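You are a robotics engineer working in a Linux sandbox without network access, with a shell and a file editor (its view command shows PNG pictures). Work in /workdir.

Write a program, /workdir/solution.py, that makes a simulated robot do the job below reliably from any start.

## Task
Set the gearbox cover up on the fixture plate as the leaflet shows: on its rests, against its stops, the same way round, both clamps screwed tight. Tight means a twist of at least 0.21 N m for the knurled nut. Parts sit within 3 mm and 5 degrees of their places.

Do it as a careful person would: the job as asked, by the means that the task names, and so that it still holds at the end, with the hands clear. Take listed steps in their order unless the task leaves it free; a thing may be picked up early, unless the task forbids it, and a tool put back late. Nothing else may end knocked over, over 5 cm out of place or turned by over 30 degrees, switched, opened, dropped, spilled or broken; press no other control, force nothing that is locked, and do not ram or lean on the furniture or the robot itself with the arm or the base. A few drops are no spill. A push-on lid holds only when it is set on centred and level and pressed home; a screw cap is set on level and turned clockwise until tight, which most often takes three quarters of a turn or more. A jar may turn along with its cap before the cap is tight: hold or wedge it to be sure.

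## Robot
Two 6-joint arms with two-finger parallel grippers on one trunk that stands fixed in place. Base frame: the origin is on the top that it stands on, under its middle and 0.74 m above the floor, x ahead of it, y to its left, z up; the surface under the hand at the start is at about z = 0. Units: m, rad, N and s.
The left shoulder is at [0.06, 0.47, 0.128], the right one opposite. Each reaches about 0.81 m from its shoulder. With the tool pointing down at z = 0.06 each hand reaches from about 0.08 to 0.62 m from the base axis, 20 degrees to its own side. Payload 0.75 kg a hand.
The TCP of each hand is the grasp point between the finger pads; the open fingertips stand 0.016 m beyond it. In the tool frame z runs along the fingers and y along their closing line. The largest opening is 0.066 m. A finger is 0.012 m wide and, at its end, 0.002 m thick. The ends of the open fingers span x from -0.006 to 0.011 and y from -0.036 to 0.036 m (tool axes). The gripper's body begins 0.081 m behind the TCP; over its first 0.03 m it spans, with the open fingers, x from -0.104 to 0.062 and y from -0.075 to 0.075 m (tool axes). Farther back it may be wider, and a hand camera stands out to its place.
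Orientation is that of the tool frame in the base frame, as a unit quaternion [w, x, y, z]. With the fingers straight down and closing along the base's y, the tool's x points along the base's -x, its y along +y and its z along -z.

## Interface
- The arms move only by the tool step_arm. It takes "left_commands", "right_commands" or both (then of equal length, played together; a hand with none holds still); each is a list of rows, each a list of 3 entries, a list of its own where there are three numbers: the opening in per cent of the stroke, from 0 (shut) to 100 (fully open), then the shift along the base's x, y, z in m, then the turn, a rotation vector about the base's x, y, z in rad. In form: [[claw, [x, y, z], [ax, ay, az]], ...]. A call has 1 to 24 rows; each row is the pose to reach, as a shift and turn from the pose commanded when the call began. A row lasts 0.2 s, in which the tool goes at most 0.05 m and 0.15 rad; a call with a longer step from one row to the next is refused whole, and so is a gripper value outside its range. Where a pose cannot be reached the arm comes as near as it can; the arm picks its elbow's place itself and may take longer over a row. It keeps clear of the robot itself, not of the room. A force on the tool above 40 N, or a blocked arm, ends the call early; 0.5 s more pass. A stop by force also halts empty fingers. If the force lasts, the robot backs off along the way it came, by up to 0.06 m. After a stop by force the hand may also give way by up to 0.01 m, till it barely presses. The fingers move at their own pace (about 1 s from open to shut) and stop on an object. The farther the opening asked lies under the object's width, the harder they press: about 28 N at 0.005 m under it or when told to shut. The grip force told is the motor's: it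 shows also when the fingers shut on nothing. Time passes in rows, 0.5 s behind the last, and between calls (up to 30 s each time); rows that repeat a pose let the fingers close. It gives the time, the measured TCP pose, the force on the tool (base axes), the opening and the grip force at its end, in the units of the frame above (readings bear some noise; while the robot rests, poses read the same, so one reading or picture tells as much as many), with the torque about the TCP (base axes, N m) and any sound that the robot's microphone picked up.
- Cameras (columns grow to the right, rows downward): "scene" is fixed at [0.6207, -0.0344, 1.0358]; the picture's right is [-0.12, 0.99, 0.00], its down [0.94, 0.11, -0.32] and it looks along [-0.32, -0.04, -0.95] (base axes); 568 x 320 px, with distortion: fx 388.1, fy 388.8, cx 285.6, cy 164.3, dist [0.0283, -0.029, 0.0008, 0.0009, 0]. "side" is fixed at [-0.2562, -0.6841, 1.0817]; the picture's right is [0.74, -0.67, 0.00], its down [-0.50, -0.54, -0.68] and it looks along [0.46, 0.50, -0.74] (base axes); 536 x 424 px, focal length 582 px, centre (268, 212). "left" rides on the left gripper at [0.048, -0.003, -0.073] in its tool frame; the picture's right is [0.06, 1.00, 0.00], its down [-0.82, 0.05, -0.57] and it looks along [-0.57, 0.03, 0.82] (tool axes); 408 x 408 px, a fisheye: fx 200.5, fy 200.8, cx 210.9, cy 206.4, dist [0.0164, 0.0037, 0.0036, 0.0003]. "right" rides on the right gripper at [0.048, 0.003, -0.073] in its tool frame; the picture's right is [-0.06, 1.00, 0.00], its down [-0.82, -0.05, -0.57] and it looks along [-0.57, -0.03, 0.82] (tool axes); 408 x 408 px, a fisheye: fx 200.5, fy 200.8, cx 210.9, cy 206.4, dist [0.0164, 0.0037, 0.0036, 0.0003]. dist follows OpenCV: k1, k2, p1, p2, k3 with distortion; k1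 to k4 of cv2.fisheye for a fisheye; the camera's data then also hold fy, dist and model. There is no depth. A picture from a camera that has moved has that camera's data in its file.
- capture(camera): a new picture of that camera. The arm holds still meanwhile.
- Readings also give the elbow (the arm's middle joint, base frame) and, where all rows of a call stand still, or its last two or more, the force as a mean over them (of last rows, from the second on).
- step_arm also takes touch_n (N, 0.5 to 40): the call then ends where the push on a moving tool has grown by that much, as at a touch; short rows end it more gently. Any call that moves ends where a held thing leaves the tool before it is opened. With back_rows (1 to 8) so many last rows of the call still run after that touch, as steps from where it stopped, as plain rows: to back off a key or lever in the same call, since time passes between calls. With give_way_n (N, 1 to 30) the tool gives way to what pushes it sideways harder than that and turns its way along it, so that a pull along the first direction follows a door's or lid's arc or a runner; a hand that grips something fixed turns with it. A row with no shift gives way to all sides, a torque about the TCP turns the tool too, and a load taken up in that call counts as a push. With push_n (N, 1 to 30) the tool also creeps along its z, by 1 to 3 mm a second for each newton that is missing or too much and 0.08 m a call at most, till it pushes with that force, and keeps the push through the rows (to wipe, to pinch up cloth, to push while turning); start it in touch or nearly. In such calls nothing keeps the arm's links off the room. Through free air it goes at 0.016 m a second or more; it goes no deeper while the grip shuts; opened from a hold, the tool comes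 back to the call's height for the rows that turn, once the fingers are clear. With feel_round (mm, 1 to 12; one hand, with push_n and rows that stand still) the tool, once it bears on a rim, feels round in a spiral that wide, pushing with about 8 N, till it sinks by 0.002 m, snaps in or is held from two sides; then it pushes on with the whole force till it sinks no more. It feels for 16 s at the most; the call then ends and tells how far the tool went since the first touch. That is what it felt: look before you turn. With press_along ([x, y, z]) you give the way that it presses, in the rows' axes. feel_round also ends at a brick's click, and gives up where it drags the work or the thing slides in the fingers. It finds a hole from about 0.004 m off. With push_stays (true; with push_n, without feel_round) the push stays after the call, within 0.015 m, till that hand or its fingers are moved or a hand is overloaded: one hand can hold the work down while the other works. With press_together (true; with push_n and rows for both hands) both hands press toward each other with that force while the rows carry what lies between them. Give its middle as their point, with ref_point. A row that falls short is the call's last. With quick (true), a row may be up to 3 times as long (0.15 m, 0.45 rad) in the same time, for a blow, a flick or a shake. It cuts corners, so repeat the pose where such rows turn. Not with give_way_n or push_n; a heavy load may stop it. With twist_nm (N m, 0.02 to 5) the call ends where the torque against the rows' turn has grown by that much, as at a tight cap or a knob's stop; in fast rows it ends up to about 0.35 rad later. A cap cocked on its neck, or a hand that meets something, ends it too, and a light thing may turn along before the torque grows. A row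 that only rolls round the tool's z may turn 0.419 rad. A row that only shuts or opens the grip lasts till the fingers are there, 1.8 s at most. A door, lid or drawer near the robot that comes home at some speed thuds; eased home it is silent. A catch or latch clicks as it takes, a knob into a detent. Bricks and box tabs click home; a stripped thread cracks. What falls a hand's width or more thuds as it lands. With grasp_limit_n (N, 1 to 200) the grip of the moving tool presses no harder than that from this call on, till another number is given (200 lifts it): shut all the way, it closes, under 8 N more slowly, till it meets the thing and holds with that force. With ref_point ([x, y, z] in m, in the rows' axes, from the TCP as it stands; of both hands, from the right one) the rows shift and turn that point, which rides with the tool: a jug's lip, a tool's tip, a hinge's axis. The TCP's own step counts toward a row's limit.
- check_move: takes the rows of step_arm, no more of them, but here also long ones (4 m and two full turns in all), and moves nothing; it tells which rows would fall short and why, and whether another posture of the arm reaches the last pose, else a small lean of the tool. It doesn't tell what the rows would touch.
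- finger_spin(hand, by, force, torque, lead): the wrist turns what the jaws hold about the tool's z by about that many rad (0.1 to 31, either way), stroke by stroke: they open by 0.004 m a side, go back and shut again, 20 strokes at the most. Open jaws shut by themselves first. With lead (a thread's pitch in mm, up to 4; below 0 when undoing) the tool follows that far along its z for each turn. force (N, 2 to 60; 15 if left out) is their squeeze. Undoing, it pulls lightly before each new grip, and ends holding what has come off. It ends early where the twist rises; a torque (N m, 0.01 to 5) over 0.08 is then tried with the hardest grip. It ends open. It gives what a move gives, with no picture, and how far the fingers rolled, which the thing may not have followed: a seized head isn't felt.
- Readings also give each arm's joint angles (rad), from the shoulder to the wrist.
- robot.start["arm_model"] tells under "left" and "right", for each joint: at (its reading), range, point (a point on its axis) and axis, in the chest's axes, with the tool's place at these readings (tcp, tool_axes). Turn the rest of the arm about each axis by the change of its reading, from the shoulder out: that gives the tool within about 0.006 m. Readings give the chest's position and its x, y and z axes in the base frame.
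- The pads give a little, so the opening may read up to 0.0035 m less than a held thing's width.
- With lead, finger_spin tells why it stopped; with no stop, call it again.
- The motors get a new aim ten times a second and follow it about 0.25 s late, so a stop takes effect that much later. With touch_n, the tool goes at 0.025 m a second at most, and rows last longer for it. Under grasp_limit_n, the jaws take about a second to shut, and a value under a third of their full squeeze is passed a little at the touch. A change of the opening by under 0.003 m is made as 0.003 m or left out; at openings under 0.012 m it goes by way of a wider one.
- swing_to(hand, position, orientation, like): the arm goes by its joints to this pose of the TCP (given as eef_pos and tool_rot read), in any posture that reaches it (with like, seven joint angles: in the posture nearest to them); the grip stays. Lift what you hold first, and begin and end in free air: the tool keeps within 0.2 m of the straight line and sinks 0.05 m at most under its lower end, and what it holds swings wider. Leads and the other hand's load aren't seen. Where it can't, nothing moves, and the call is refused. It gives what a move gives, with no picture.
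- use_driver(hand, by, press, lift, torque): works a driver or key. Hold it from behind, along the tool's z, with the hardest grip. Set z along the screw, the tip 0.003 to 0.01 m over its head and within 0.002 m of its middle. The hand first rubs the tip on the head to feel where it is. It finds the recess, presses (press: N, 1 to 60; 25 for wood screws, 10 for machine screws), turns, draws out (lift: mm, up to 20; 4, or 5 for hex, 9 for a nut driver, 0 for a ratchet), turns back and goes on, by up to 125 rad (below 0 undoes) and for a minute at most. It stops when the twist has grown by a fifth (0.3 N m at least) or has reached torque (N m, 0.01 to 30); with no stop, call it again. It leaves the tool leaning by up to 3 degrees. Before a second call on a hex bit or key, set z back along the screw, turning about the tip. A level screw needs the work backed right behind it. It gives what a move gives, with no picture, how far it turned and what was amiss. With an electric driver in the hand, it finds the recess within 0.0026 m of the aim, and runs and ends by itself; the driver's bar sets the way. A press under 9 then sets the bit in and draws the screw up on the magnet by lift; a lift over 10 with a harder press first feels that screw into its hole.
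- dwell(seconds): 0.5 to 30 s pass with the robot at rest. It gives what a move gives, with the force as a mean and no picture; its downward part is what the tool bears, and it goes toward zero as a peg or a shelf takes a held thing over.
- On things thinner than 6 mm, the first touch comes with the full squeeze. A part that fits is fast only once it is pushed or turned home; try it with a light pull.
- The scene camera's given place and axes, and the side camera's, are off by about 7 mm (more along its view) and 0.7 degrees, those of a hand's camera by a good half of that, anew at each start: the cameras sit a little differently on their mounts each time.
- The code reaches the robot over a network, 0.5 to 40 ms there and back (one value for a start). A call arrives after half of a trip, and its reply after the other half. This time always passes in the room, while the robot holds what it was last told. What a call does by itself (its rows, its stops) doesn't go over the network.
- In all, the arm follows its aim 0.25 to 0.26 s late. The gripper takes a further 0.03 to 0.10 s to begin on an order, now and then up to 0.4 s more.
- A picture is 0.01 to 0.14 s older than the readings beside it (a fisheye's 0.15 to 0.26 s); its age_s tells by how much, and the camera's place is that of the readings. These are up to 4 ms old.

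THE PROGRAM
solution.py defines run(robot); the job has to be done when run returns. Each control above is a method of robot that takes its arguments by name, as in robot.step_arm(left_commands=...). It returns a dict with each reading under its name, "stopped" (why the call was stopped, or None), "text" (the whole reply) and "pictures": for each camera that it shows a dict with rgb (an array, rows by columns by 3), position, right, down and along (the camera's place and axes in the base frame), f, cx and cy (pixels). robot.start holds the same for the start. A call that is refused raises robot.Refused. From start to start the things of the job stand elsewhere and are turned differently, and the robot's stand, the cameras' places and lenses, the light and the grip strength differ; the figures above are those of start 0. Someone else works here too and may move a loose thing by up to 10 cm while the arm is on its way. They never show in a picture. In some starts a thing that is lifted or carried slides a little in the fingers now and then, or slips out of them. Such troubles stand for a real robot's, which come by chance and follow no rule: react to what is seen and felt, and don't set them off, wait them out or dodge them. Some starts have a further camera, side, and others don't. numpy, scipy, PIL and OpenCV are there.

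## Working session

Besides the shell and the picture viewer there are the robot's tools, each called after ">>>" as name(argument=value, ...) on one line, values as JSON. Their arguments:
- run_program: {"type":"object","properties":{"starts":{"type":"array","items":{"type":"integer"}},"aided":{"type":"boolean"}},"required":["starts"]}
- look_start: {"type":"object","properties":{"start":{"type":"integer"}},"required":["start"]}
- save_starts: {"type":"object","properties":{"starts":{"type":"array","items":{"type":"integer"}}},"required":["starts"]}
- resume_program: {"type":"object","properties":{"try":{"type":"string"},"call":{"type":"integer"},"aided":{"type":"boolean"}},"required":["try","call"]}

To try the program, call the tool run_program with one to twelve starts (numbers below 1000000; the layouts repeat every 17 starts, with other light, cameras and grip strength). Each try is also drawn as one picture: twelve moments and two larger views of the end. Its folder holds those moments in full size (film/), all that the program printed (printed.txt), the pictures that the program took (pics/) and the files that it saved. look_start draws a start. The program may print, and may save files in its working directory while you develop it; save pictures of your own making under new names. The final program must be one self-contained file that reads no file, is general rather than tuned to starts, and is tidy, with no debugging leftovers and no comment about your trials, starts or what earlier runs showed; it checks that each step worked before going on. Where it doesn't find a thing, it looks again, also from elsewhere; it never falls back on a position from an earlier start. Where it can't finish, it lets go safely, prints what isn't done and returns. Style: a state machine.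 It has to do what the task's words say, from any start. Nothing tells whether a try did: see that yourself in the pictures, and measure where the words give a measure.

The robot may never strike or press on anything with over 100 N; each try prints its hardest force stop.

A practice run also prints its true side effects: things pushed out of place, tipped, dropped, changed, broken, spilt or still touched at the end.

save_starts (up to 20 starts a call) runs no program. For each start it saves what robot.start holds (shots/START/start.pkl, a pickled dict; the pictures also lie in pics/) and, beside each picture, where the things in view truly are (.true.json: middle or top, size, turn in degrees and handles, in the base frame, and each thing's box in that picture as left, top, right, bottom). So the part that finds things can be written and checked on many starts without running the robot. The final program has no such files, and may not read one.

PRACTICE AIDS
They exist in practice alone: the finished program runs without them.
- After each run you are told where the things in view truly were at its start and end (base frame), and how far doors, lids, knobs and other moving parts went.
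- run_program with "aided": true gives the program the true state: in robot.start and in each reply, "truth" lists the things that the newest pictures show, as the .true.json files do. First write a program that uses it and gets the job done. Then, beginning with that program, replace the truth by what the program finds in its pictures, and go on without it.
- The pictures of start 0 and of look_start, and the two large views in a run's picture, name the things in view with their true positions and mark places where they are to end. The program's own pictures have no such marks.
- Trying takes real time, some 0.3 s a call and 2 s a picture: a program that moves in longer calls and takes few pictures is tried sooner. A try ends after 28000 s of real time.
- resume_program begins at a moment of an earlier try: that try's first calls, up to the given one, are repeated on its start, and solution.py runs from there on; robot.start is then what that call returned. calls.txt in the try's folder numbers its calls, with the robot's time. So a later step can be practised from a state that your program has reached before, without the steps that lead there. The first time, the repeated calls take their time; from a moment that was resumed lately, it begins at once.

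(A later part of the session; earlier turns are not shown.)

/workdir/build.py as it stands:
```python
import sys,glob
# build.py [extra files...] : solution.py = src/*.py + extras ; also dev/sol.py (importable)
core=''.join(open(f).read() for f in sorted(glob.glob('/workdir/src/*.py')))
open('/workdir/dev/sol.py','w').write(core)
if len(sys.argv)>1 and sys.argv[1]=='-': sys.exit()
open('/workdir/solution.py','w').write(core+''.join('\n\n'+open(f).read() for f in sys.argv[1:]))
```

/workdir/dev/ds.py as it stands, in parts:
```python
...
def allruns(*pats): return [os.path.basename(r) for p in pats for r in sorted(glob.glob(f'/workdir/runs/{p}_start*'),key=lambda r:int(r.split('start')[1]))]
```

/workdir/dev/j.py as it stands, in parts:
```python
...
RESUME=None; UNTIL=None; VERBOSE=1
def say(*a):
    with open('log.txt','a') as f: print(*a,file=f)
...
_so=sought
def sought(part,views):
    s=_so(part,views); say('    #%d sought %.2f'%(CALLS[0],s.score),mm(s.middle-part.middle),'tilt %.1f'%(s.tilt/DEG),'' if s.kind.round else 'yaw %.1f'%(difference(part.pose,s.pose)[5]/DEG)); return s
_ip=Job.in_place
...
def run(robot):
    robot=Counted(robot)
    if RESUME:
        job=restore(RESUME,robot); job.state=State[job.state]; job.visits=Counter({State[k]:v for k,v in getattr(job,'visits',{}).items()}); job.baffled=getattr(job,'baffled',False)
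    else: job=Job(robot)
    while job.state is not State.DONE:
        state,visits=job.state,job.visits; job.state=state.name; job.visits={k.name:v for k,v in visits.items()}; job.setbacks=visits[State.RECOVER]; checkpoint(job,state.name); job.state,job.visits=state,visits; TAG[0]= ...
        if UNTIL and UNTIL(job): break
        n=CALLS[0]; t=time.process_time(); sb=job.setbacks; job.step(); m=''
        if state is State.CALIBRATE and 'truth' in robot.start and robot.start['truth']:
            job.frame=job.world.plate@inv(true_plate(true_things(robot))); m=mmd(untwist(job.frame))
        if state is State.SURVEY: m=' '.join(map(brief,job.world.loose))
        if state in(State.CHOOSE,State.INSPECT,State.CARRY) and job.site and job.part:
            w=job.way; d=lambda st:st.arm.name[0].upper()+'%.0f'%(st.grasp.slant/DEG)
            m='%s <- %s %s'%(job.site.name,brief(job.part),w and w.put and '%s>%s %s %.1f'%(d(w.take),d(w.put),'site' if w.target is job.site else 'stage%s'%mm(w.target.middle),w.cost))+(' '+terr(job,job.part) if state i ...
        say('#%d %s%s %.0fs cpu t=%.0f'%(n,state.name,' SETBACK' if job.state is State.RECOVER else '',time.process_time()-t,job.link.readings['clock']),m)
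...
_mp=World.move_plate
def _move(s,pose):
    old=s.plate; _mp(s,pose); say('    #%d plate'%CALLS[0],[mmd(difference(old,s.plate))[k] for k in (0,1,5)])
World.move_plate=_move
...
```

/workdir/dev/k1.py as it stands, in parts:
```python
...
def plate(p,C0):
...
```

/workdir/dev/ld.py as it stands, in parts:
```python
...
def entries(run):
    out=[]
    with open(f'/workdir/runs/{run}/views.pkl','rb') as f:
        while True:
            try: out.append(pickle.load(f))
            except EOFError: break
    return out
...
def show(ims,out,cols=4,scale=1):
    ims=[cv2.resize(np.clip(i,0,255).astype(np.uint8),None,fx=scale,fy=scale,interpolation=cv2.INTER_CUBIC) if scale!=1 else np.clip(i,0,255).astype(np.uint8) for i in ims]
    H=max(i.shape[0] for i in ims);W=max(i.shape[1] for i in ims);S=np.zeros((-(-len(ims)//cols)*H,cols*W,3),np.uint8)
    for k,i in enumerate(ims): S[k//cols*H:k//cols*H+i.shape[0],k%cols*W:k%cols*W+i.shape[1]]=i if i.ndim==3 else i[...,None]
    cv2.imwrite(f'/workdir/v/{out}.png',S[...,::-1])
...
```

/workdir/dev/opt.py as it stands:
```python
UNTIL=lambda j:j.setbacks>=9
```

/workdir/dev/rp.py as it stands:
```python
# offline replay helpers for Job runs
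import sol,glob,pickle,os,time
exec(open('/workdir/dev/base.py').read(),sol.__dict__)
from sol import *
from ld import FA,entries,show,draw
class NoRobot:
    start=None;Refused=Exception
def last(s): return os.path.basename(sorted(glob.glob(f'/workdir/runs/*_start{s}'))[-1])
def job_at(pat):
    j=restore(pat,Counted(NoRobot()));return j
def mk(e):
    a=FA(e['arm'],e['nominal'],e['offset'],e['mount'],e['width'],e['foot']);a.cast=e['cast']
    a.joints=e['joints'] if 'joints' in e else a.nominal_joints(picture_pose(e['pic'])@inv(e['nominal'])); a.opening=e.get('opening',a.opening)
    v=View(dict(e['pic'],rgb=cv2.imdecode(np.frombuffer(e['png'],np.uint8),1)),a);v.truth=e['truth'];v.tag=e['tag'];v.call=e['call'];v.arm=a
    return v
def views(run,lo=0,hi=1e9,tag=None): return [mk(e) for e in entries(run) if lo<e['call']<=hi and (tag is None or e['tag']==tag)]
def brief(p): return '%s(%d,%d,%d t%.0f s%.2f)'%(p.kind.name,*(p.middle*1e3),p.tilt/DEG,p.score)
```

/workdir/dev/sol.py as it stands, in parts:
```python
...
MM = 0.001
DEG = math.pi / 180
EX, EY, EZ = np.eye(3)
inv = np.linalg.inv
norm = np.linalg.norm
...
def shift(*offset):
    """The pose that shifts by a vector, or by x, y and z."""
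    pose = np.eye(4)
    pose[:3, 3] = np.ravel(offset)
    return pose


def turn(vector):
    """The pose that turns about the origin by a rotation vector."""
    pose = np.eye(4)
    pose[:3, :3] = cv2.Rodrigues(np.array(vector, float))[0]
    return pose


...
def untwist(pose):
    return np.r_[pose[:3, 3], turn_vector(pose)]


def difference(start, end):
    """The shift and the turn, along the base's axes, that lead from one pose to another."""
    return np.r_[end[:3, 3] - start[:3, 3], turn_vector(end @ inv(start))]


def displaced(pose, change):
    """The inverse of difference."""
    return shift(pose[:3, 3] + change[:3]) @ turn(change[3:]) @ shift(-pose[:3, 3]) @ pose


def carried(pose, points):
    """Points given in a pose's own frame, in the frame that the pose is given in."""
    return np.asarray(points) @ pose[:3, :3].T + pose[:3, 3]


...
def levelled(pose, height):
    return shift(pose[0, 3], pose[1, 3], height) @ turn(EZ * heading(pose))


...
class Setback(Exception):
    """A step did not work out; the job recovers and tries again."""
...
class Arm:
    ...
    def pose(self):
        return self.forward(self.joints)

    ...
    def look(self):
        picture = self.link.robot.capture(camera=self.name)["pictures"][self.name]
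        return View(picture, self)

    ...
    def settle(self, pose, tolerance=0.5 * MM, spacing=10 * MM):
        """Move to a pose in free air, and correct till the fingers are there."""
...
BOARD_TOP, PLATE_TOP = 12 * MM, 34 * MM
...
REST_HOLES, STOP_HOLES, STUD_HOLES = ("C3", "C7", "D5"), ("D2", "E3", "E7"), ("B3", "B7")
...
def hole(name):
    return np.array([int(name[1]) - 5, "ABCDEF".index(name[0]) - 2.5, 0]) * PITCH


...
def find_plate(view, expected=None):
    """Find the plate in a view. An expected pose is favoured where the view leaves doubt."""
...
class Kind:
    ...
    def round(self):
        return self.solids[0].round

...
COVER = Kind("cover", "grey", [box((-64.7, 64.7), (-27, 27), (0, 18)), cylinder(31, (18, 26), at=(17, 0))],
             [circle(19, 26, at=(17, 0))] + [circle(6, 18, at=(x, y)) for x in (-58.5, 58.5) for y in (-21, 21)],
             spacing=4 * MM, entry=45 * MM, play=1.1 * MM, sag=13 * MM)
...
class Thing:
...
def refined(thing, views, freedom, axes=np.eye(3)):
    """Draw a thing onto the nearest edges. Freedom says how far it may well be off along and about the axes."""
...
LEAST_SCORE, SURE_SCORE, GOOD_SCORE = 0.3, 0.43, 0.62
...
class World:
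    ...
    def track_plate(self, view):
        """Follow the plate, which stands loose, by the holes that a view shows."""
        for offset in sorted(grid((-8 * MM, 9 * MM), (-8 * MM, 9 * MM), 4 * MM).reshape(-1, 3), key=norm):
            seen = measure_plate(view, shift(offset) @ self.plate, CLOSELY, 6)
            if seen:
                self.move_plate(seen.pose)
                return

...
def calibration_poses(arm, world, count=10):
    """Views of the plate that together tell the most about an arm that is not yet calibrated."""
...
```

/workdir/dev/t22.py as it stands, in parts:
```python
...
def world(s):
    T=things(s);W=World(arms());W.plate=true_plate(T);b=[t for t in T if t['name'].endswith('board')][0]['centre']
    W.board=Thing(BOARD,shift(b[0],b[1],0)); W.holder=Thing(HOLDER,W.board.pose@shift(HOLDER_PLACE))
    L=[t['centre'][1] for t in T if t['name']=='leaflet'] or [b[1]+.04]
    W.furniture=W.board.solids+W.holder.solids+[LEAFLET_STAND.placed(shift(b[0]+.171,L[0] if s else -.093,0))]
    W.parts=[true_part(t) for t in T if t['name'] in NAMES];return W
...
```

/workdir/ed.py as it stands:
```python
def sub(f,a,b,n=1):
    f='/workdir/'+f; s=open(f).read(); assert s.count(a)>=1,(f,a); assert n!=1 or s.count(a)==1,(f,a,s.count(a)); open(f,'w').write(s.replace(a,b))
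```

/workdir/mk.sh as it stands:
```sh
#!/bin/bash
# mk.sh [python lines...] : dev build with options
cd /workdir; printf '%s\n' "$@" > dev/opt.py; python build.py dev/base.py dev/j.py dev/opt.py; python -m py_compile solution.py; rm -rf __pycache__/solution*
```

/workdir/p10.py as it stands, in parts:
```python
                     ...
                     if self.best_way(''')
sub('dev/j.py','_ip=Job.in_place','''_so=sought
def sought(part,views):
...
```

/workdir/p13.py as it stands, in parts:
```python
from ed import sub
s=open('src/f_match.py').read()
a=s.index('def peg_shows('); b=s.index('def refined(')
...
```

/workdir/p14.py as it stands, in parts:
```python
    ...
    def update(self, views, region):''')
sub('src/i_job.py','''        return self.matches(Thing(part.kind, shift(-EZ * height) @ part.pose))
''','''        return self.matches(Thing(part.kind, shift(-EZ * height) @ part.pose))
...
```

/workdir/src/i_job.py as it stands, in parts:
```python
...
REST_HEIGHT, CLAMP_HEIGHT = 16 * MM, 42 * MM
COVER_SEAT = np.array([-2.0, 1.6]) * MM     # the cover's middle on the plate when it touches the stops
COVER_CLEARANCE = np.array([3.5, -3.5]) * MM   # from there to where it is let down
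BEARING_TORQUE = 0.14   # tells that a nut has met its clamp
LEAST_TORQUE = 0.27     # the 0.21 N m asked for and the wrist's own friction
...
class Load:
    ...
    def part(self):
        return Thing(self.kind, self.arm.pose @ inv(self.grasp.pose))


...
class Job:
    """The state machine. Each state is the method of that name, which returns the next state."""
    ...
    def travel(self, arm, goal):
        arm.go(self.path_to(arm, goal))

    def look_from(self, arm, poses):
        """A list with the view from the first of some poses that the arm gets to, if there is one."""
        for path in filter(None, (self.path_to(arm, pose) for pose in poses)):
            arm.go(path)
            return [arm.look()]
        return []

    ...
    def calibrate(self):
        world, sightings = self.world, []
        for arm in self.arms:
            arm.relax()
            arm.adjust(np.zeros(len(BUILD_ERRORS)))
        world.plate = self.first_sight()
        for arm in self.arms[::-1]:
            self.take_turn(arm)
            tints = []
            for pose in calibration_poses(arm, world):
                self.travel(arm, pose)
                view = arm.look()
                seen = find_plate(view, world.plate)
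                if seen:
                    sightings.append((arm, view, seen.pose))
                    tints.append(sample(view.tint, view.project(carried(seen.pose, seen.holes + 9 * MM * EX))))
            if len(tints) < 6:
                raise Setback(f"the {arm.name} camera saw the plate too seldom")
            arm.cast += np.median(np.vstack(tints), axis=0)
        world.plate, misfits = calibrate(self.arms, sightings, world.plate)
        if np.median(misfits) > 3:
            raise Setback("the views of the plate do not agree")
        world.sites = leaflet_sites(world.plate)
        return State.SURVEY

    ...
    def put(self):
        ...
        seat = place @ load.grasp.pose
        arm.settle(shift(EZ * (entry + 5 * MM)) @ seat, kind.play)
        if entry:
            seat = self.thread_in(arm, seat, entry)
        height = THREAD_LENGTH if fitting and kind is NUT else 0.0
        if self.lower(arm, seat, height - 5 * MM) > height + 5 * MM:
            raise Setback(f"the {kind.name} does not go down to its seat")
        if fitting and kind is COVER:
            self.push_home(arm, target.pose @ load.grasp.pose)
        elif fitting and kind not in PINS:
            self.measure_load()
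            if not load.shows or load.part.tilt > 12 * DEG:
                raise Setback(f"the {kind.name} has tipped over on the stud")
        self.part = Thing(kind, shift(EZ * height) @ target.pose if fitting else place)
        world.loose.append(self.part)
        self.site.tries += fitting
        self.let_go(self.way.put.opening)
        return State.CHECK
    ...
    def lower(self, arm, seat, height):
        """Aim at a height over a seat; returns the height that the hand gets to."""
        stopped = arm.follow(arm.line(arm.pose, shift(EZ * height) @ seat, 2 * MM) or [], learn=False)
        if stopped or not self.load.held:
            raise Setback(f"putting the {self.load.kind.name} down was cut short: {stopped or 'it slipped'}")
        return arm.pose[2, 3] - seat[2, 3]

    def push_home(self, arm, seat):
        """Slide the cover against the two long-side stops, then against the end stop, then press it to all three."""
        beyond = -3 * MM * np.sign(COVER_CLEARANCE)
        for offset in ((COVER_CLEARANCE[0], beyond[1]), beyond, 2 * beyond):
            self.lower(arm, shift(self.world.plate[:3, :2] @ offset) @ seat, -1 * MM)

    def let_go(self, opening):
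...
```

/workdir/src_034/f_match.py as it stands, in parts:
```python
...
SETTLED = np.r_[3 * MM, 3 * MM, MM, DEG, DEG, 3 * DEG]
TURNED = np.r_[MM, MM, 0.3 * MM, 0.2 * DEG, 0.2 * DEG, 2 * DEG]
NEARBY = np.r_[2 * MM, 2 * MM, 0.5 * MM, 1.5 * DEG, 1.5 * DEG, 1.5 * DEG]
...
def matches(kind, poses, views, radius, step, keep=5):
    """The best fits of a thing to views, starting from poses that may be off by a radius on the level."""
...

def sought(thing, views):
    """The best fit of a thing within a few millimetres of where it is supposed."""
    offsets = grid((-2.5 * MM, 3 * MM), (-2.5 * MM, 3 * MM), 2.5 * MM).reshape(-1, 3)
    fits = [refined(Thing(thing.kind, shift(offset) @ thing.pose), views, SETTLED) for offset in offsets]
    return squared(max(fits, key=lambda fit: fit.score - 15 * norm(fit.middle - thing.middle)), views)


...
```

```bash
cd /workdir && python - <<'E'
from ed import sub
sub('src/i_job.py','''COVER_SEAT = np.array([-2.0, 1.6]) * MM     # the cover's middle on the plate when it touches the stops
COVER_CLEARANCE = np.array([3.5, -3.5]) * MM   # from there to where it is let down
''','''COVER_SEAT = np.array([-0.9, 1.0]) * MM        # the cover's middle on the plate when it touches the stops
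COVER_CLEARANCE = np.array([3.0, -3.0]) * MM   # from there to where it is let down
''')
sub('src/i_job.py','''            self.push_home(arm, target.pose @ load.grasp.pose)
''','''            self.guide_home(arm)
''')
sub('src/i_job.py','''    def push_home(self, arm, seat):
        """Slide the cover against the two long-side stops, then against the end stop, then press it to all three."""
        beyond = -3 * MM * np.sign(COVER_CLEARANCE)
        for offset in ((COVER_CLEARANCE[0], beyond[1]), beyond, 2 * beyond):
            self.lower(arm, shift(self.world.plate[:3, :2] @ offset) @ seat, -1 * MM)
''','''    def guide_home(self, arm):
        """Bring the cover from where it stands on its rests up to its stops.

        A push would tip these in their holes. So it is moved by sight, just clear of the rests, and
        what the arm drifts in setting it down is allowed for in the next try.
        """
        site, height, drift = self.site, self.site.pose[2, 3], np.zeros(6)
        for slack in np.arange(0.3, 1.1, 0.1):
            view = arm.look()
            self.world.track_plate(view)
            seen = sought(Thing(COVER, levelled(self.load.part.pose, height)), [view], LEVEL)
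            if seen.score < LEAST_SCORE:
                raise Setback("the cover does not show on its rests")
            if site.matches(seen, slack * MM, slack * DEG):
                return
            goal = site.pose @ inv(levelled(seen.pose, height)) @ arm.pose
            seat = displaced(goal, -drift)
            arm.settle(shift(EZ * 4 * MM) @ seat)
            self.lower(arm, seat, -3 * MM)
            drift += 0.7 * difference(goal, arm.pose) * [1, 1, 0, 0, 0, 1]
''')
sub('src/f_match.py','''TURNED = np.r_''','''LEVEL = np.r_[3 * MM, 3 * MM, 0.02 * MM, 0.02 * DEG, 0.02 * DEG, 3 * DEG]
TURNED = np.r_''')
sub('src/f_match.py','''def sought(thing, views):
''','''def sought(thing, views, freedom=SETTLED):
''')
sub('src/f_match.py','''views, SETTLED) for offset in offsets]''','''views, freedom) for offset in offsets]''')
sub('src/i_job.py','''            for pose in calibration_poses(arm, world):
                self.travel(arm, pose)
                view = arm.look()
                seen = find_plate(view, world.plate)
''','''            for view in [view for pose in calibration_poses(arm, world) for view in self.look_from(arm, [pose])]:
                seen = find_plate(view, world.plate)
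''')
sub('dev/j.py','''def sought(part,views):
    s=_so(part,views); say(''','''def covertruth():
    pl=[t for t in TRUTH if t['name']=='fixture plate']; cv=[t for t in TRUTH if 'cover' in t['name']]
    if not pl or not cv: return ''
    P=shift(pl[0]['centre'])@turn(EZ*pl[0]['yaw']*DEG); st={}
    for t in TRUTH:
        if t['name']=='stop post':
            p=carried(inv(P),t['centre']); st[min(STOP_HOLES,key=lambda h:norm(hole(h)[:2]-p[:2]))]=t['tilt']
    return 'TRUE %s z%.0f yaw %.0f tilt %d stops %s'%(mm(carried(inv(P),cv[0]['centre'])[:2]),cv[0]['centre'][2]*1e3,cv[0]['yaw']-pl[0]['yaw'],cv[0]['tilt'],''.join(str(st.get(k,'-')) for k in STOP_HOLES))
PL=[None]
def sought(part,views,*a):
    s=_so(part,views,*a)
    if s.kind is COVER and PL[0] is not None: say('    COVER on plate',mmd(untwist(inv(PL[0])@s.pose)),covertruth())
    say(''')
sub('dev/j.py','''    old=s.plate; _mp(s,pose);''','''    old=s.plate; _mp(s,pose); PL[0]=s.plate;''')
sub('dev/j.py','''getattr(job,'baffled',False)
''','''getattr(job,'baffled',False)
    if RESUME and job.world.sites:
        for s in job.world.sites:
            if s.kind is COVER: s.pose=job.world.plate@shift(*COVER_SEAT,REST_HEIGHT)
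''')
sub('dev/j.py','''    else: job=Job(robot)''','''    if not RESUME: job=Job(robot)''')
E
for s in 58 59 61 62 63 64 65 66; do echo $s $(grep -E "^#[0-9]+ CARRY.*cover" runs/034_start$s/log.txt | cut -c1-100); done
```

```text
58 #379 CARRY 8s cpu t=778 cover <- cover(420,144,21 t0 s0.76) L0>L0 stage[180.1, 72.7, 21.0] 2.3 #407 CARRY 0s cpu t=826 cover <- cover(180,72,20 t0 s0.88) R8>R8 site 0.3
59 #401 CARRY 0s cpu t=800 cover <- cover(473,190,20 t0 s0.78) L16>L16 site 1.2
61 #409 CARRY 13s cpu t=861 cover <- cover(466,142,21 t0 s0.82) L0>L0 stage[226.2, 111.2, 21.0] 3.4 #430 CARRY 0s cpu t=912 cover <- cover(226,110,20 t0 s0.86) R16>R16 site 1.1
62 #408 CARRY 0s cpu t=889 cover <- cover(427,142,20 t0 s0.76) L16>L16 site 1.9
63 #420 CARRY 13s cpu t=973 cover <- cover(468,134,20 t0 s0.80) L0>L0 stage[228.2, 106.6, 21.0] 3.4 #445 CARRY 0s cpu t=1026 cover <- cover(228,105,20 t0 s0.84) R16>R16 site 1.0
64 #444 CARRY 5s cpu t=949 cover <- cover(425,139,20 t0 s0.79) L0>L0 stage[225.7, 28.7, 21.0] 2.2 #466 CARRY 0s cpu t=991 cover <- cover(226,27,20 t0 s0.85) R0>R0 site 0.0
65 #372 CARRY 0s cpu t=807 cover <- cover(422,135,20 t0 s0.79) L16>L16 site 1.8
66 #385 CARRY 14s cpu t=796 cover <- cover(471,143,20 t0 s0.81) L0>L0 stage[231.8, 112.2, 21.0] 3.5 #406 CARRY 0s cpu t=846 cover <- cover(232,111,20 t0 s0.84) R16>R16 site 1.1
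```

```bash
cd /workdir && ./mk.sh "UNTIL=lambda j:j.world.sites[6].done or j.setbacks>=3" "RESUME='034_start59/cp_0401_PUT.pkl'" && ls runs/034_start59/cp_0401*
```

```text
runs/034_start59/cp_0401_CARRY.pkl
runs/034_start59/cp_0401_PUT.pkl
```

>>> resume_program(try="034_start59", call=401, aided=true)

```text
start 59: the program ran to its end; ended at 873 s after 65 calls; force stops 0; side effects: none; picture: runs/036_start59/film.png
truly, at the start (base frame, m): fixture plate middle [0.342, -0.04, 0.054], turned -90.0 degrees; rest button middle [0.37, 0.185, 0.025], turned -76.0 degrees; rest button middle [0.343, 0.233, 0.025], turned -68.0 degrees; rest button middle [0.459, 0.299, 0.025], turned -159.0 degrees; stop post middle [0.479, 0.077, 0.033], turned -36.0 degrees; stop post middle [0.398, 0.28, 0.033], turned 103.0 degrees; stop post middle [0.333, 0.17, 0.033], turned 23.0 degrees; cast gearbox cover middle [0.472, 0.19, 0.025], turned 93.0 degrees; heel clamp middle [0.43, -0.23, 0.041], turned -90.0 degrees; heel clamp middle [0.43, -0.31, 0.041], turned -90.0 degrees; knurled nut middle [0.351, -0.264, 0.02], turned 149.0 degrees; knurled nut middle [0.406, -0.4, 0.012], turned -65.0 degrees; measuring fixture kit board middle [0.372, -0.04, 0.012], turned -90.0 degrees; clamp holder middle [0.432, -0.27, 0.036], turned -90.0 degrees; red banana plug middle [0.252, 0.345, 0.006], turned -90.0 degrees; red banana plug middle [0.252, 0.385, 0.006], turned -90.0 degrees
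truly, at the end (base frame, m): fixture plate middle [0.342, -0.04, 0.054], turned -90.0 degrees; rest button middle [0.355, -0.04, 0.037], turned -61.0 degrees; stop post middle [0.38, -0.09, 0.045], turned 27.0 degrees; stop post middle [0.38, 0.01, 0.045], turned 103.0 degrees; stop post middle [0.354, 0.035, 0.045], turned 15.0 degrees; cast gearbox cover middle [0.343, -0.039, 0.063], turned -89.0 degrees; heel clamp middle [0.43, -0.23, 0.041], turned -90.0 degrees; heel clamp middle [0.43, -0.31, 0.041], turned -90.0 degrees; knurled nut middle [0.351, -0.264, 0.02], turned 149.0 degrees; knurled nut middle [0.406, -0.401, 0.012], turned -66.0 degrees; measuring fixture kit board middle [0.372, -0.04, 0.012], turned -90.0 degrees; black banana plug middle [0.252, -0.425, 0.006], turned -90.0 degrees; black banana plug middle [0.252, -0.465, 0.006], turned -90.0 degrees; green banana plug middle [0.252, -0.51, 0.006], turned -90.0 degrees; clamp holder middle [0.432, -0.27, 0.036], turned -90.0 degrees; green banana plug middle [0.252, -0.55, 0.006], turned -90.0 degrees
```

```bash
cd /workdir; cat runs/036_start59/log.txt | cut -c1-170
```

```text
    #403+2 settle [-0.2, -0.3, -1.7, 0.2, 0.1, 0.2]
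    #406 in hand [3.8, 0.2, 11.0] change [0.0, 0.0, 0.0, 0.0, -0.0, 0.0] err[-0.3, -0.1, -0.3] t0/1
    #406+3 settle [-0.1, -0.8, 1.9, -0.5, -0.2, 0.1]
    #409+1 lower aim 32 at [-0.2, -1.0, 37.4, -0.1, 0.2, -0.2] F [8.7, -14.3, -0.5]
    #410+1 lower aim -5 at [0.3, -1.9, -0.1, -0.4, 0.0, 0.1] F [5.1, -6.9, 13.8]
    #412 sought 0.77 [0.2, 0.1, -0.0] tilt 0.0 yaw -0.2
    #412+3 settle [-0.2, -0.2, 0.6, -0.1, -0.1, -0.1]
    #415+1 lower aim -3 at [0.9, -0.4, 0.1, -0.1, -0.1, 0.1] F [3.3, -5.0, 10.6]
    #417 sought 0.76 [0.1, 0.1, -0.0] tilt 0.0 yaw -0.2
    #417+5 settle [0.2, -0.4, 0.1, -0.1, -0.1, 0.1]
    #422+1 lower aim -3 at [0.7, -0.9, 0.1, -0.2, -0.2, -0.1] F [0.0, -0.7, 6.5]
    #424 sought 0.76 [0.1, -0.1, -0.0] tilt 0.0 yaw -0.2
    #424+2 settle [-0.0, 0.2, -0.1, 0.2, -0.1, 0.2]
    #426+1 lower aim -3 at [1.2, -0.7, 0.0, 0.1, -0.1, -0.1] F [2.0, -3.9, 7.5]
    #428 sought 0.75 [0.1, -0.1, -0.0] tilt 0.0 yaw -0.2
    #428+9 settle [-0.7, 1.0, -1.0, 0.3, 0.1, -0.1]
    #437+1 lower aim -3 at [0.7, -2.3, -0.0, -0.5, -0.1, 0.1] F [5.9, -7.1, 11.0]
    #439 sought 0.75 [0.0, 0.1, -0.0] tilt 0.0 yaw -0.2
    #439+3 settle [-0.1, 0.1, -1.0, 0.2, 0.3, -0.1]
    #442+1 lower aim -3 at [-1.0, -0.2, 0.1, -0.4, -0.1, -0.1] F [3.0, -6.4, 6.7]
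    #444 sought 0.74 [0.1, 0.1, -0.0] tilt 0.0 yaw -0.2
    #444+7 settle [-0.5, 0.1, -0.9, 0.0, -0.2, -0.1]
    #451+1 lower aim -3 at [-0.1, 0.3, -0.1, -0.1, 0.1, -0.0] F [2.1, -2.8, 6.8]
    #453 sought 0.75 [0.0, 0.2, -0.0] tilt 0.0 yaw -0.2
    #453+6 settle [0.4, -0.2, 0.8, -0.2, 0.3, 0.1]
    #459+1 lower aim -3 at [-0.7, -0.3, -0.1, -0.1, -0.1, 0.2] F [2.3, -2.6, 8.8]
    #461 sought 0.73 [0.0, 0.3, -0.0] tilt 0.0 yaw -0.3
    #462+1 grip left 66 -> 65.6 
#401 PUT 6s cpu t=872 
    #464+1 grip left 66 -> 65.6 
    #466 plate [0.4, 0.2, -0.0]
    COVER on plate [-0.6, 0.7, 15.6, -0.0, 0.1, 0.5] TRUE [-1.0, 1.0] z63 yaw 1 tilt 0 stops 002
    #466 sought 0.87 [-0.3, -0.3, -0.4] tilt 0.1 yaw 0.5
#464 CHECK 0s cpu t=873 
```

```bash
cd /workdir && cat src/d_plate.py | sed -n 1,141p; cd dev && python ../build.py - && python - <<'E'
from ds import *
V=views('036_start59')
show([V[k].rgb if hasattr(V[k],'rgb') else cv2.imdecode(np.frombuffer(entries('036_start59')[k]['png'],np.uint8),1) for k in (0,3,len(V)-1)])
E
```

```text
# ----------------------------------------------------------------------------------------------
# The fixture plate. Its frame lies in the middle of its top; x runs from column 1 to 9, y from
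# row A to F.
# ----------------------------------------------------------------------------------------------

PITCH = 25 * MM
BOARD_TOP, PLATE_TOP = 12 * MM, 34 * MM
PLATE_HALF = np.array([122, 84]) * MM
REST_HOLES, STOP_HOLES, STUD_HOLES = ("C3", "C7", "D5"), ("D2", "E3", "E7"), ("B3", "B7")
HOLE_NAMES = [row + column for row in "ABCDEF" for column in "123456789"]
SPARE_HOLES = [name for name in HOLE_NAMES if name not in REST_HOLES + STOP_HOLES + STUD_HOLES]


def hole(name):
    return np.array([int(name[1]) - 5, "ABCDEF".index(name[0]) - 2.5, 0]) * PITCH


HOLES = np.array([hole(name) for name in HOLE_NAMES])
LETTERING = np.array([(x, -75 * MM, 0) for x in HOLES[:9, 0]] + [(-112 * MM, y, 0) for y in HOLES[::9, 1]])
LETTER_PATCH = grid((-3 * MM, 3.1 * MM), (-3 * MM, 3.1 * MM), MM).reshape(-1, 3)
RIM = np.array([(x, side * PLATE_HALF[1], 0, 0, side, 0) for x in np.linspace(-0.115, 0.115, 24) for side in (1, -1)]
               + [(side * PLATE_HALF[0], y, 0, side, 0, 0) for y in np.linspace(-0.078, 0.078, 16) for side in (1, -1)])
# How far a pose of the plate may move to make up for one pixel: before and after the calibration.
LOOSELY = np.r_[[60 * MM] * 3, [10 * DEG] * 3]
CLOSELY = np.r_[10 * MM, 10 * MM, 1.5 * MM, 0.5 * DEG, 0.5 * DEG, 2 * DEG]


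@dataclass
class PlateSighting:
    pose: np.ndarray    # as seen from the view's pose; it may be a little out of level
    holes: np.ndarray   # the holes that were measured, in the plate's frame
    pixels: np.ndarray  # and where they are in the picture


def fit_points(view, start, points, pixels, slack=LOOSELY):
    """The pose that brings points onto their pixels, and the remaining errors."""
    pose, weights = start, np.ones((len(points), 1))
    for _ in range(3):
        def residual(change):
            trial = pose @ twist(change)
            return np.r_[((view.project(carried(trial, points)) - pixels) * weights).ravel(),
                         untwist(inv(start) @ trial) / slack]
        pose = pose @ twist(gauss_newton(residual, 6, 1))
        errors = norm(view.project(carried(pose, points)) - pixels, axis=1)
        weights = 1 / np.hypot(1, errors[:, None] / max(0.5, np.median(errors)))
    return pose, errors


def hole_lattice(view, near):
    """A pose on the lattice of holes around a point, and the lattice points that show a hole."""
    ground = grid((near[0] - 0.22, near[0] + 0.22), (near[1] - 0.22, near[1] + 0.22), MM, PLATE_TOP)
    pixels = view.project(ground)
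    top = cv2.GaussianBlur(sample(view.gray, pixels), (0, 0), 1.3)
    ring = cv2.circle(np.zeros((17, 17), np.uint8), (8, 8), 8, 1)
    low, high = cv2.erode(top, ring), cv2.dilate(top, ring)
    spots = ((top == cv2.erode(top, np.ones((13, 13)))) & (top < 0.85 * low) & (high < 1.5 * low) & (low < 180)
             & (sample(view.free, pixels) > 0.99))
    points, pixels = ground[spots], pixels[spots]
    steps = points[:, None] - points
    neighbours = np.abs(norm(steps, axis=2) - PITCH) < 4 * MM
    if neighbours.sum() < 12:
        return None
    bearing = np.arctan2(steps[..., 1], steps[..., 0])
    yaw = np.angle(np.exp(4j * bearing[neighbours]).sum()) / 4
    square = neighbours & (np.cos(4 * (bearing - yaw)) > 0.8)
    seed = np.argmax(square.sum(1) + 0.2 * square @ square.sum(1) - norm(points - view.pose[:3, 3], axis=1))
    pose = shift(points[seed]) @ turn(EZ * yaw)
    for radius, tolerance in ((40, 4), (60, 4), (85, 4), (120, 4), (250, 2.5), (250, 2.5)):
        eye, rays = carried(inv(pose), view.pose[:3, 3]), view.rays(pixels) @ pose[:3, :3]
        hits = eye - rays * eye[2] / rays[:, 2:]
        nodes = np.round(hits / PITCH) * PITCH
        good = (norm(hits - nodes, axis=1) < tolerance * MM) & (norm(nodes, axis=1) < radius * MM)
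        if good.sum() < 4:
            return None
        pose, _ = fit_points(view, pose, nodes[good], pixels[good])
    return pose, nodes[good]


def plate_doubts(view, pose, shade):
    """How much in a view speaks against the plate's rim and white lettering being at a pose."""
    def probe(points):
        pixels = view.project(carried(pose, points))
        return sample(view.gray, pixels) / shade, sample(view.free, pixels) > 0.99

    def plate_like(points):
        level, shown = probe(points)
        return (level > 0.6) & (level < 1.4), shown

    inside, shown_inside = plate_like(RIM[:, :3] - 3 * MM * RIM[:, 3:])
    outside, shown_outside = plate_like(RIM[:, :3] + 12 * MM * RIM[:, 3:])
    marks, shown = probe(LETTERING[:, None] + LETTER_PATCH)
    lettered = marks.max(1) > 1.25 * marks.min(1)
    return ((shown_inside & ~inside).sum() + 0.6 * (shown_outside & outside).sum()
            + np.where(lettered, -1, 2)[shown.all(1)].sum())


def measure_plate(view, pose, slack=LOOSELY, fewest=8):
    """Refine a pose of the plate on the centres of its holes."""
    patch = grid((-8 * MM, 8.1 * MM), (-8 * MM, 8.1 * MM), 0.5 * MM).reshape(-1, 3)
    radius = norm(patch, axis=1)
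    for _ in range(2):
        pixels = view.project(carried(pose, HOLES[:, None] + patch))
        shade = sample(view.gray, pixels)
        ring = shade[:, (radius > 6 * MM) & (radius < 8 * MM)]
        low, level, high = np.percentile(ring, (5, 50, 95), axis=1)
        darkest = shade[:, radius < 3 * MM].min(1)
        dark = np.clip((level[:, None] - shade) / (level - darkest + 2)[:, None] * 2 - 0.5, 0, 1) * (radius < 5.5 * MM)
        facing = unit(view.pose[:3, 3] - carried(pose, HOLES)) @ pose[:3, 2]
        good = ((high - low < 0.3 * level) & (darkest < 0.7 * level) & (dark.sum(1) > 32) & (dark.sum(1) < 200)
                & (facing > 0.45) & (sample(view.free, pixels).min(1) > 0.99))
        if good.sum() < fewest:
            return None
        centres = HOLES[good] + dark[good] @ patch / dark[good].sum(1, keepdims=True)
        holes, pixels = HOLES[good] - 0.7 * MM * EZ, view.project(carried(pose, centres))
        pose, errors = fit_points(view, pose, holes, pixels, slack)
    good = errors < 1.0
    return PlateSighting(pose, holes[good], pixels[good]) if good.sum() >= max(fewest, 0.75 * len(good)) else None


def find_plate(view, expected=None):
    """Find the plate in a view. An expected pose is favoured where the view leaves doubt."""
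    near = view.ground(view.centre, PLATE_TOP) if expected is None else expected[:3, 3]
    lattice = hole_lattice(view, near)
    if lattice is None:
        return None
    origin, nodes = lattice
    shade = np.median(sample(view.gray, view.project(carried(origin, nodes + 7 * MM * EX))))
    readings = []
    for quarter, seed in itertools.product(range(4), HOLES):
        layout = turn(EZ * quarter * math.pi / 2) @ shift(-seed)
        strays = (np.abs(carried(inv(layout), nodes)[:, :2]) > PLATE_HALF - 10 * MM).any(1).sum()
        if strays <= 2 + 0.1 * len(nodes):
            pose = origin @ layout
            familiar = expected is not None and norm(difference(expected, pose) * [1, 1, 0, 0, 0, 0.1]) < 6 * MM
            readings.append((plate_doubts(view, pose, shade) + 3 * strays - 15 * familiar, pose))
    readings.sort(key=lambda reading: reading[0])
    if not readings or (len(readings) > 1 and readings[0][0] > readings[1][0] - 8):
        return None
    return measure_plate(view, readings[0][1])

Traceback (most recent call last):
  File "<stdin>", line 3, in <module>
TypeError: show() missing 1 required positional argument: 'out'
```

View /workdir/v/a.png

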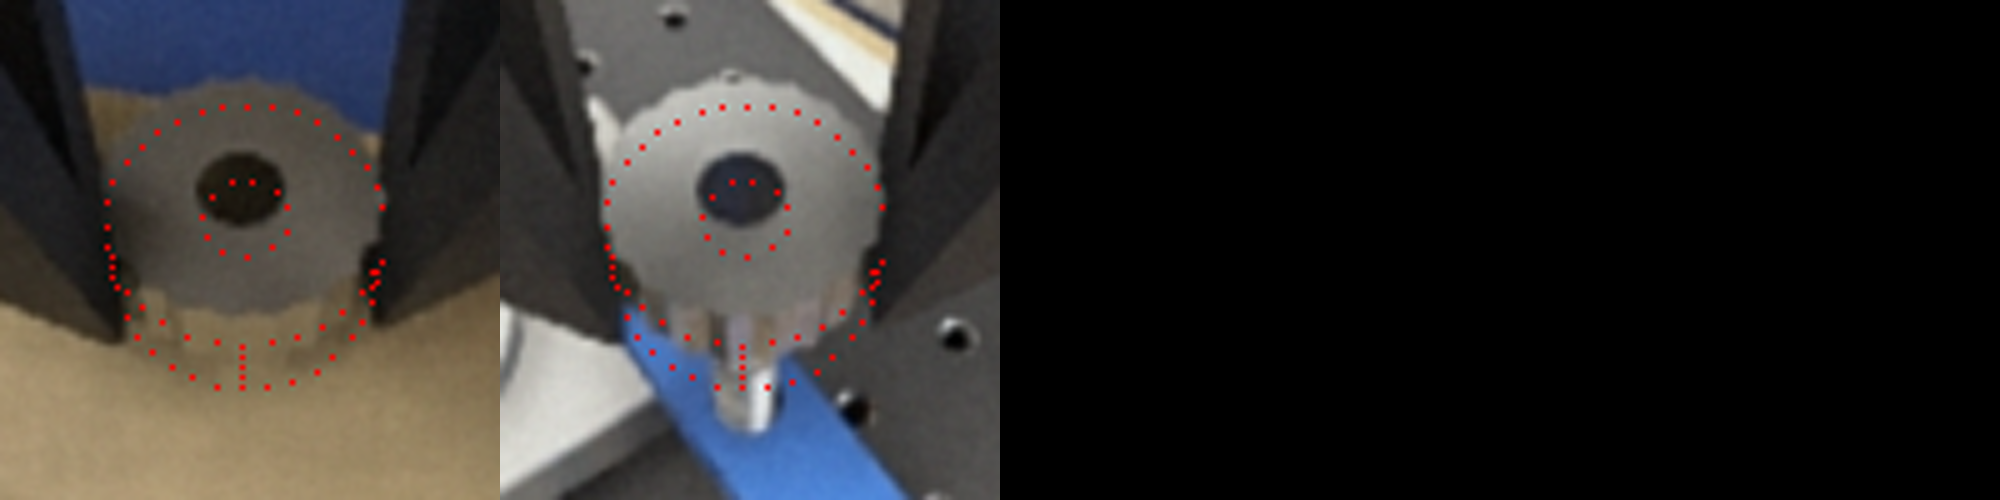

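```bash
cd /workdir/dev && python - <<'E'
from ds import *
E=entries('036_start59')
im=np.hstack([cv2.imdecode(np.frombuffer(E[k]['png'],np.uint8),1) for k in (0,3,len(E)-1)])
cv2.imwrite('/workdir/v/a.png',cv2.resize(im[...,::-1],None,fx=1.3,fy=1.3))
E
```

```text
(no output)
```

View /workdir/v/a.png

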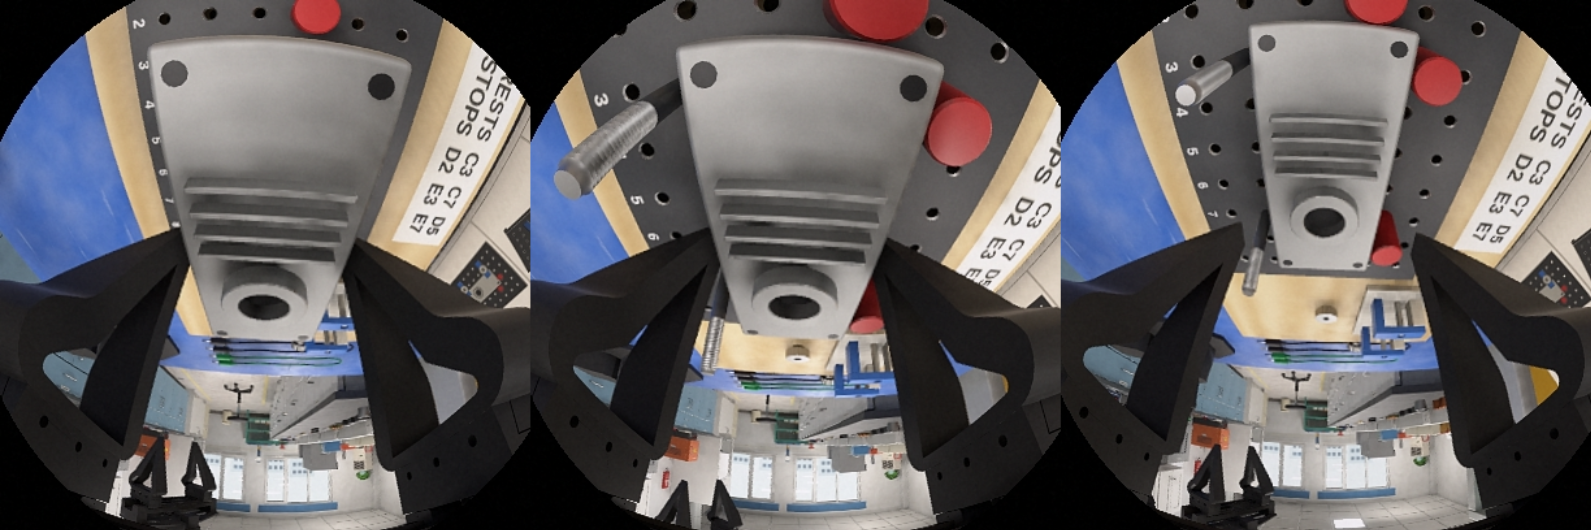

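```bash
cd /workdir/dev && cat > t92.py <<'E'
import sys
from ds import *
rows=[]
for run in allruns(*sys.argv[1:]):
    E=entries(run)
    C=[(int(os.path.basename(f).split('_')[1]),f.split('runs/')[1]) for f in sorted(glob.glob(f'/workdir/runs/{run}/cp_*_CHECK.pkl'))]
    for c,f in C:
        try: j=job_at(f)
        except Exception as x: continue
        if j.site.kind is not COVER or j.way.target is not j.site: continue
        es=[e for e in E if e['call']>c and e['tag']=='CHECK'][:1]
        if not es: continue
        v=mk(es[0]); w=j.world; old=w.plate; w.track_plate(v); tr=w.plate is not old
        s=sought(j.part,[v]); loc=inv(w.plate)@s.pose
        s2=refined(Thing(COVER,levelled(s.pose,PLATE_TOP+REST_HEIGHT)),[v],LEVEL); l2=inv(w.plate)@s2.pose
        T=v.truth; pl=[t for t in T if t['name']=='fixture plate']
        st={}
        for t in T:
            if t['name']=='stop post':
                p=carried(inv(w.plate),t['centre']); st[min(STOP_HOLES,key=lambda h:norm(hole(h)[:2]-p[:2]))]=t['tilt']
        def offs(L):
            a=carried(L,np.array([[-65,12.5,16],[-50,27,16],[50,27,16]])*MM*[1,1,0])/MM
            return np.array([-65-a[0,0],a[1,1]-27,a[2,1]-27])
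        o,o2=offs(loc),offs(l2)
        print(run,es[0]['arm'][0],tr,'%.2f'%s.score,np.round(o,1),np.round(o2,1),[st.get(k) for k in STOP_HOLES],'z%.1f'%(loc[2,3]/MM))
        for k,h in enumerate(STOP_HOLES):
            if h in st: rows.append((k,o[k],o2[k],st[h]))
R=np.array(rows)
for k in range(3):
    r=R[(R[:,0]==k)&(R[:,3]>0)&(R[:,3]<7)]
    for col in (1,2):
        e=r[:,col]-r[:,3]/3.3
        print(STOP_HOLES[k],col,len(r),'zero-lean offset %.2f +- %.2f'%(e.mean(),e.std()))
E
python t92.py 027 029 034 036 2>&1 | cut -c1-200
```

```text
027_start6 r True 0.89 [0.9 2.4 1.6] [0.8 2.3 1.5] [1, 6, 4] z16.2
027_start19 l False 0.84 [1.3 2.6 1.3] [1.4 2.6 1.3] [4, 4, 0] z16.1
027_start37 l True 0.85 [ 1.9  2.4 -3.6] [ 1.8  2.4 -3.4] [5, 5, 0] z16.1
027_start38 l False 0.87 [2.1 2.2 1.6] [2.2 2.2 1.6] [5, 5, 3] z16.0
027_start42 l True 0.85 [1.9 2.1 0.7] [2.4 2.1 0.6] [5, 5, 0] z15.6
027_start44 r True 0.89 [2.4 2.1 1.3] [2.4 2.1 1.4] [5, 4, 1] z16.2
027_start46 r True 0.89 [2.2 2.2 1.4] [2.2 2.3 1.4] [5, 5, 2] z15.9
027_start47 r True 0.92 [2.1 2.1 1.9] [2.2 2.1 1.9] [4, 5, 4] z16.0
027_start49 r False 0.89 [2.1 2.  1.8] [2.1 2.  1.8] [6, 3, 3] z16.2
029_start43 l True 0.86 [1.8 0.8 0.5] [2.2 0.8 0.4] [4, 0, 0] z15.8
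029_start51 r True 0.88 [1.7 2.3 1.4] [1.7 2.3 1.3] [3, 6, 2] z15.8
029_start52 l True 0.86 [2.  0.9 0.3] [2.3 0.9 0.4] [5, 0, 0] z15.8
029_start53 l True 0.85 [1.8 2.  0.6] [2.  2.  0.5] [5, 4, 0] z16.0
029_start55 r True 0.88 [2.5 2.  1.6] [2.5 2.  1.6] [6, 4, 2] z16.1
029_start56 l True 0.90 [1.1 1.4 1. ] [1.1 1.4 1. ] [0, 1, 0] z16.2
029_start57 r True 0.88 [1.2 2.2 1.5] [1.1 2.2 1.5] [2, 6, 4] z16.3
029_start60 l False 0.85 [1.4 1.7 1.2] [1.3 1.8 1.2] [5, 2, 0] z16.3
034_start58 r True 0.90 [1.7 2.6 2.4] [1.7 2.6 2.5] [4, 6, 5] z16.3
034_start59 l False 0.87 [2.2 2.5 0.7] [2.4 2.5 0.6] [5, 4, 0] z15.8
034_start61 r True 0.89 [2.4 2.2 1.9] [2.4 2.2 1.9] [5, 4, 4] z15.9
034_start62 l True 0.84 [0.8 0.7 0.5] [0.8 0.7 0.5] [1, 0, 0] z16.1
034_start63 r True 0.89 [2.8 2.4 1.7] [2.9 2.4 1.7] [7, 6, 4] z16.0
034_start64 r True 0.91 [2.5 2.  2.2] [2.7 2.  2.2] [6, 4, 5] z16.0
034_start65 l False 0.87 [ 1.6  1.2 -0.2] [ 1.5  1.2 -0.2] [3, 0, 0] z16.3
034_start66 r True 0.88 [2.5 1.5 1. ] [2.  1.5 1.1] [3, 2, 1] z16.1
036_start59 l True 0.87 [0.7 0.2 1.2] [0.9 0.2 1.1] [0, 0, 2] z15.6
D2 1 23 zero-lean offset 0.60 +- 0.32
D2 2 23 zero-lean offset 0.64 +- 0.30
E3 1 21 zero-lean offset 0.83 +- 0.26
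E3 2 21 zero-lean offset 0.83 +- 0.27
E7 1 15 zero-lean offset 0.71 +- 0.19
E7 2 15 zero-lean offset 0.70 +- 0.21
```

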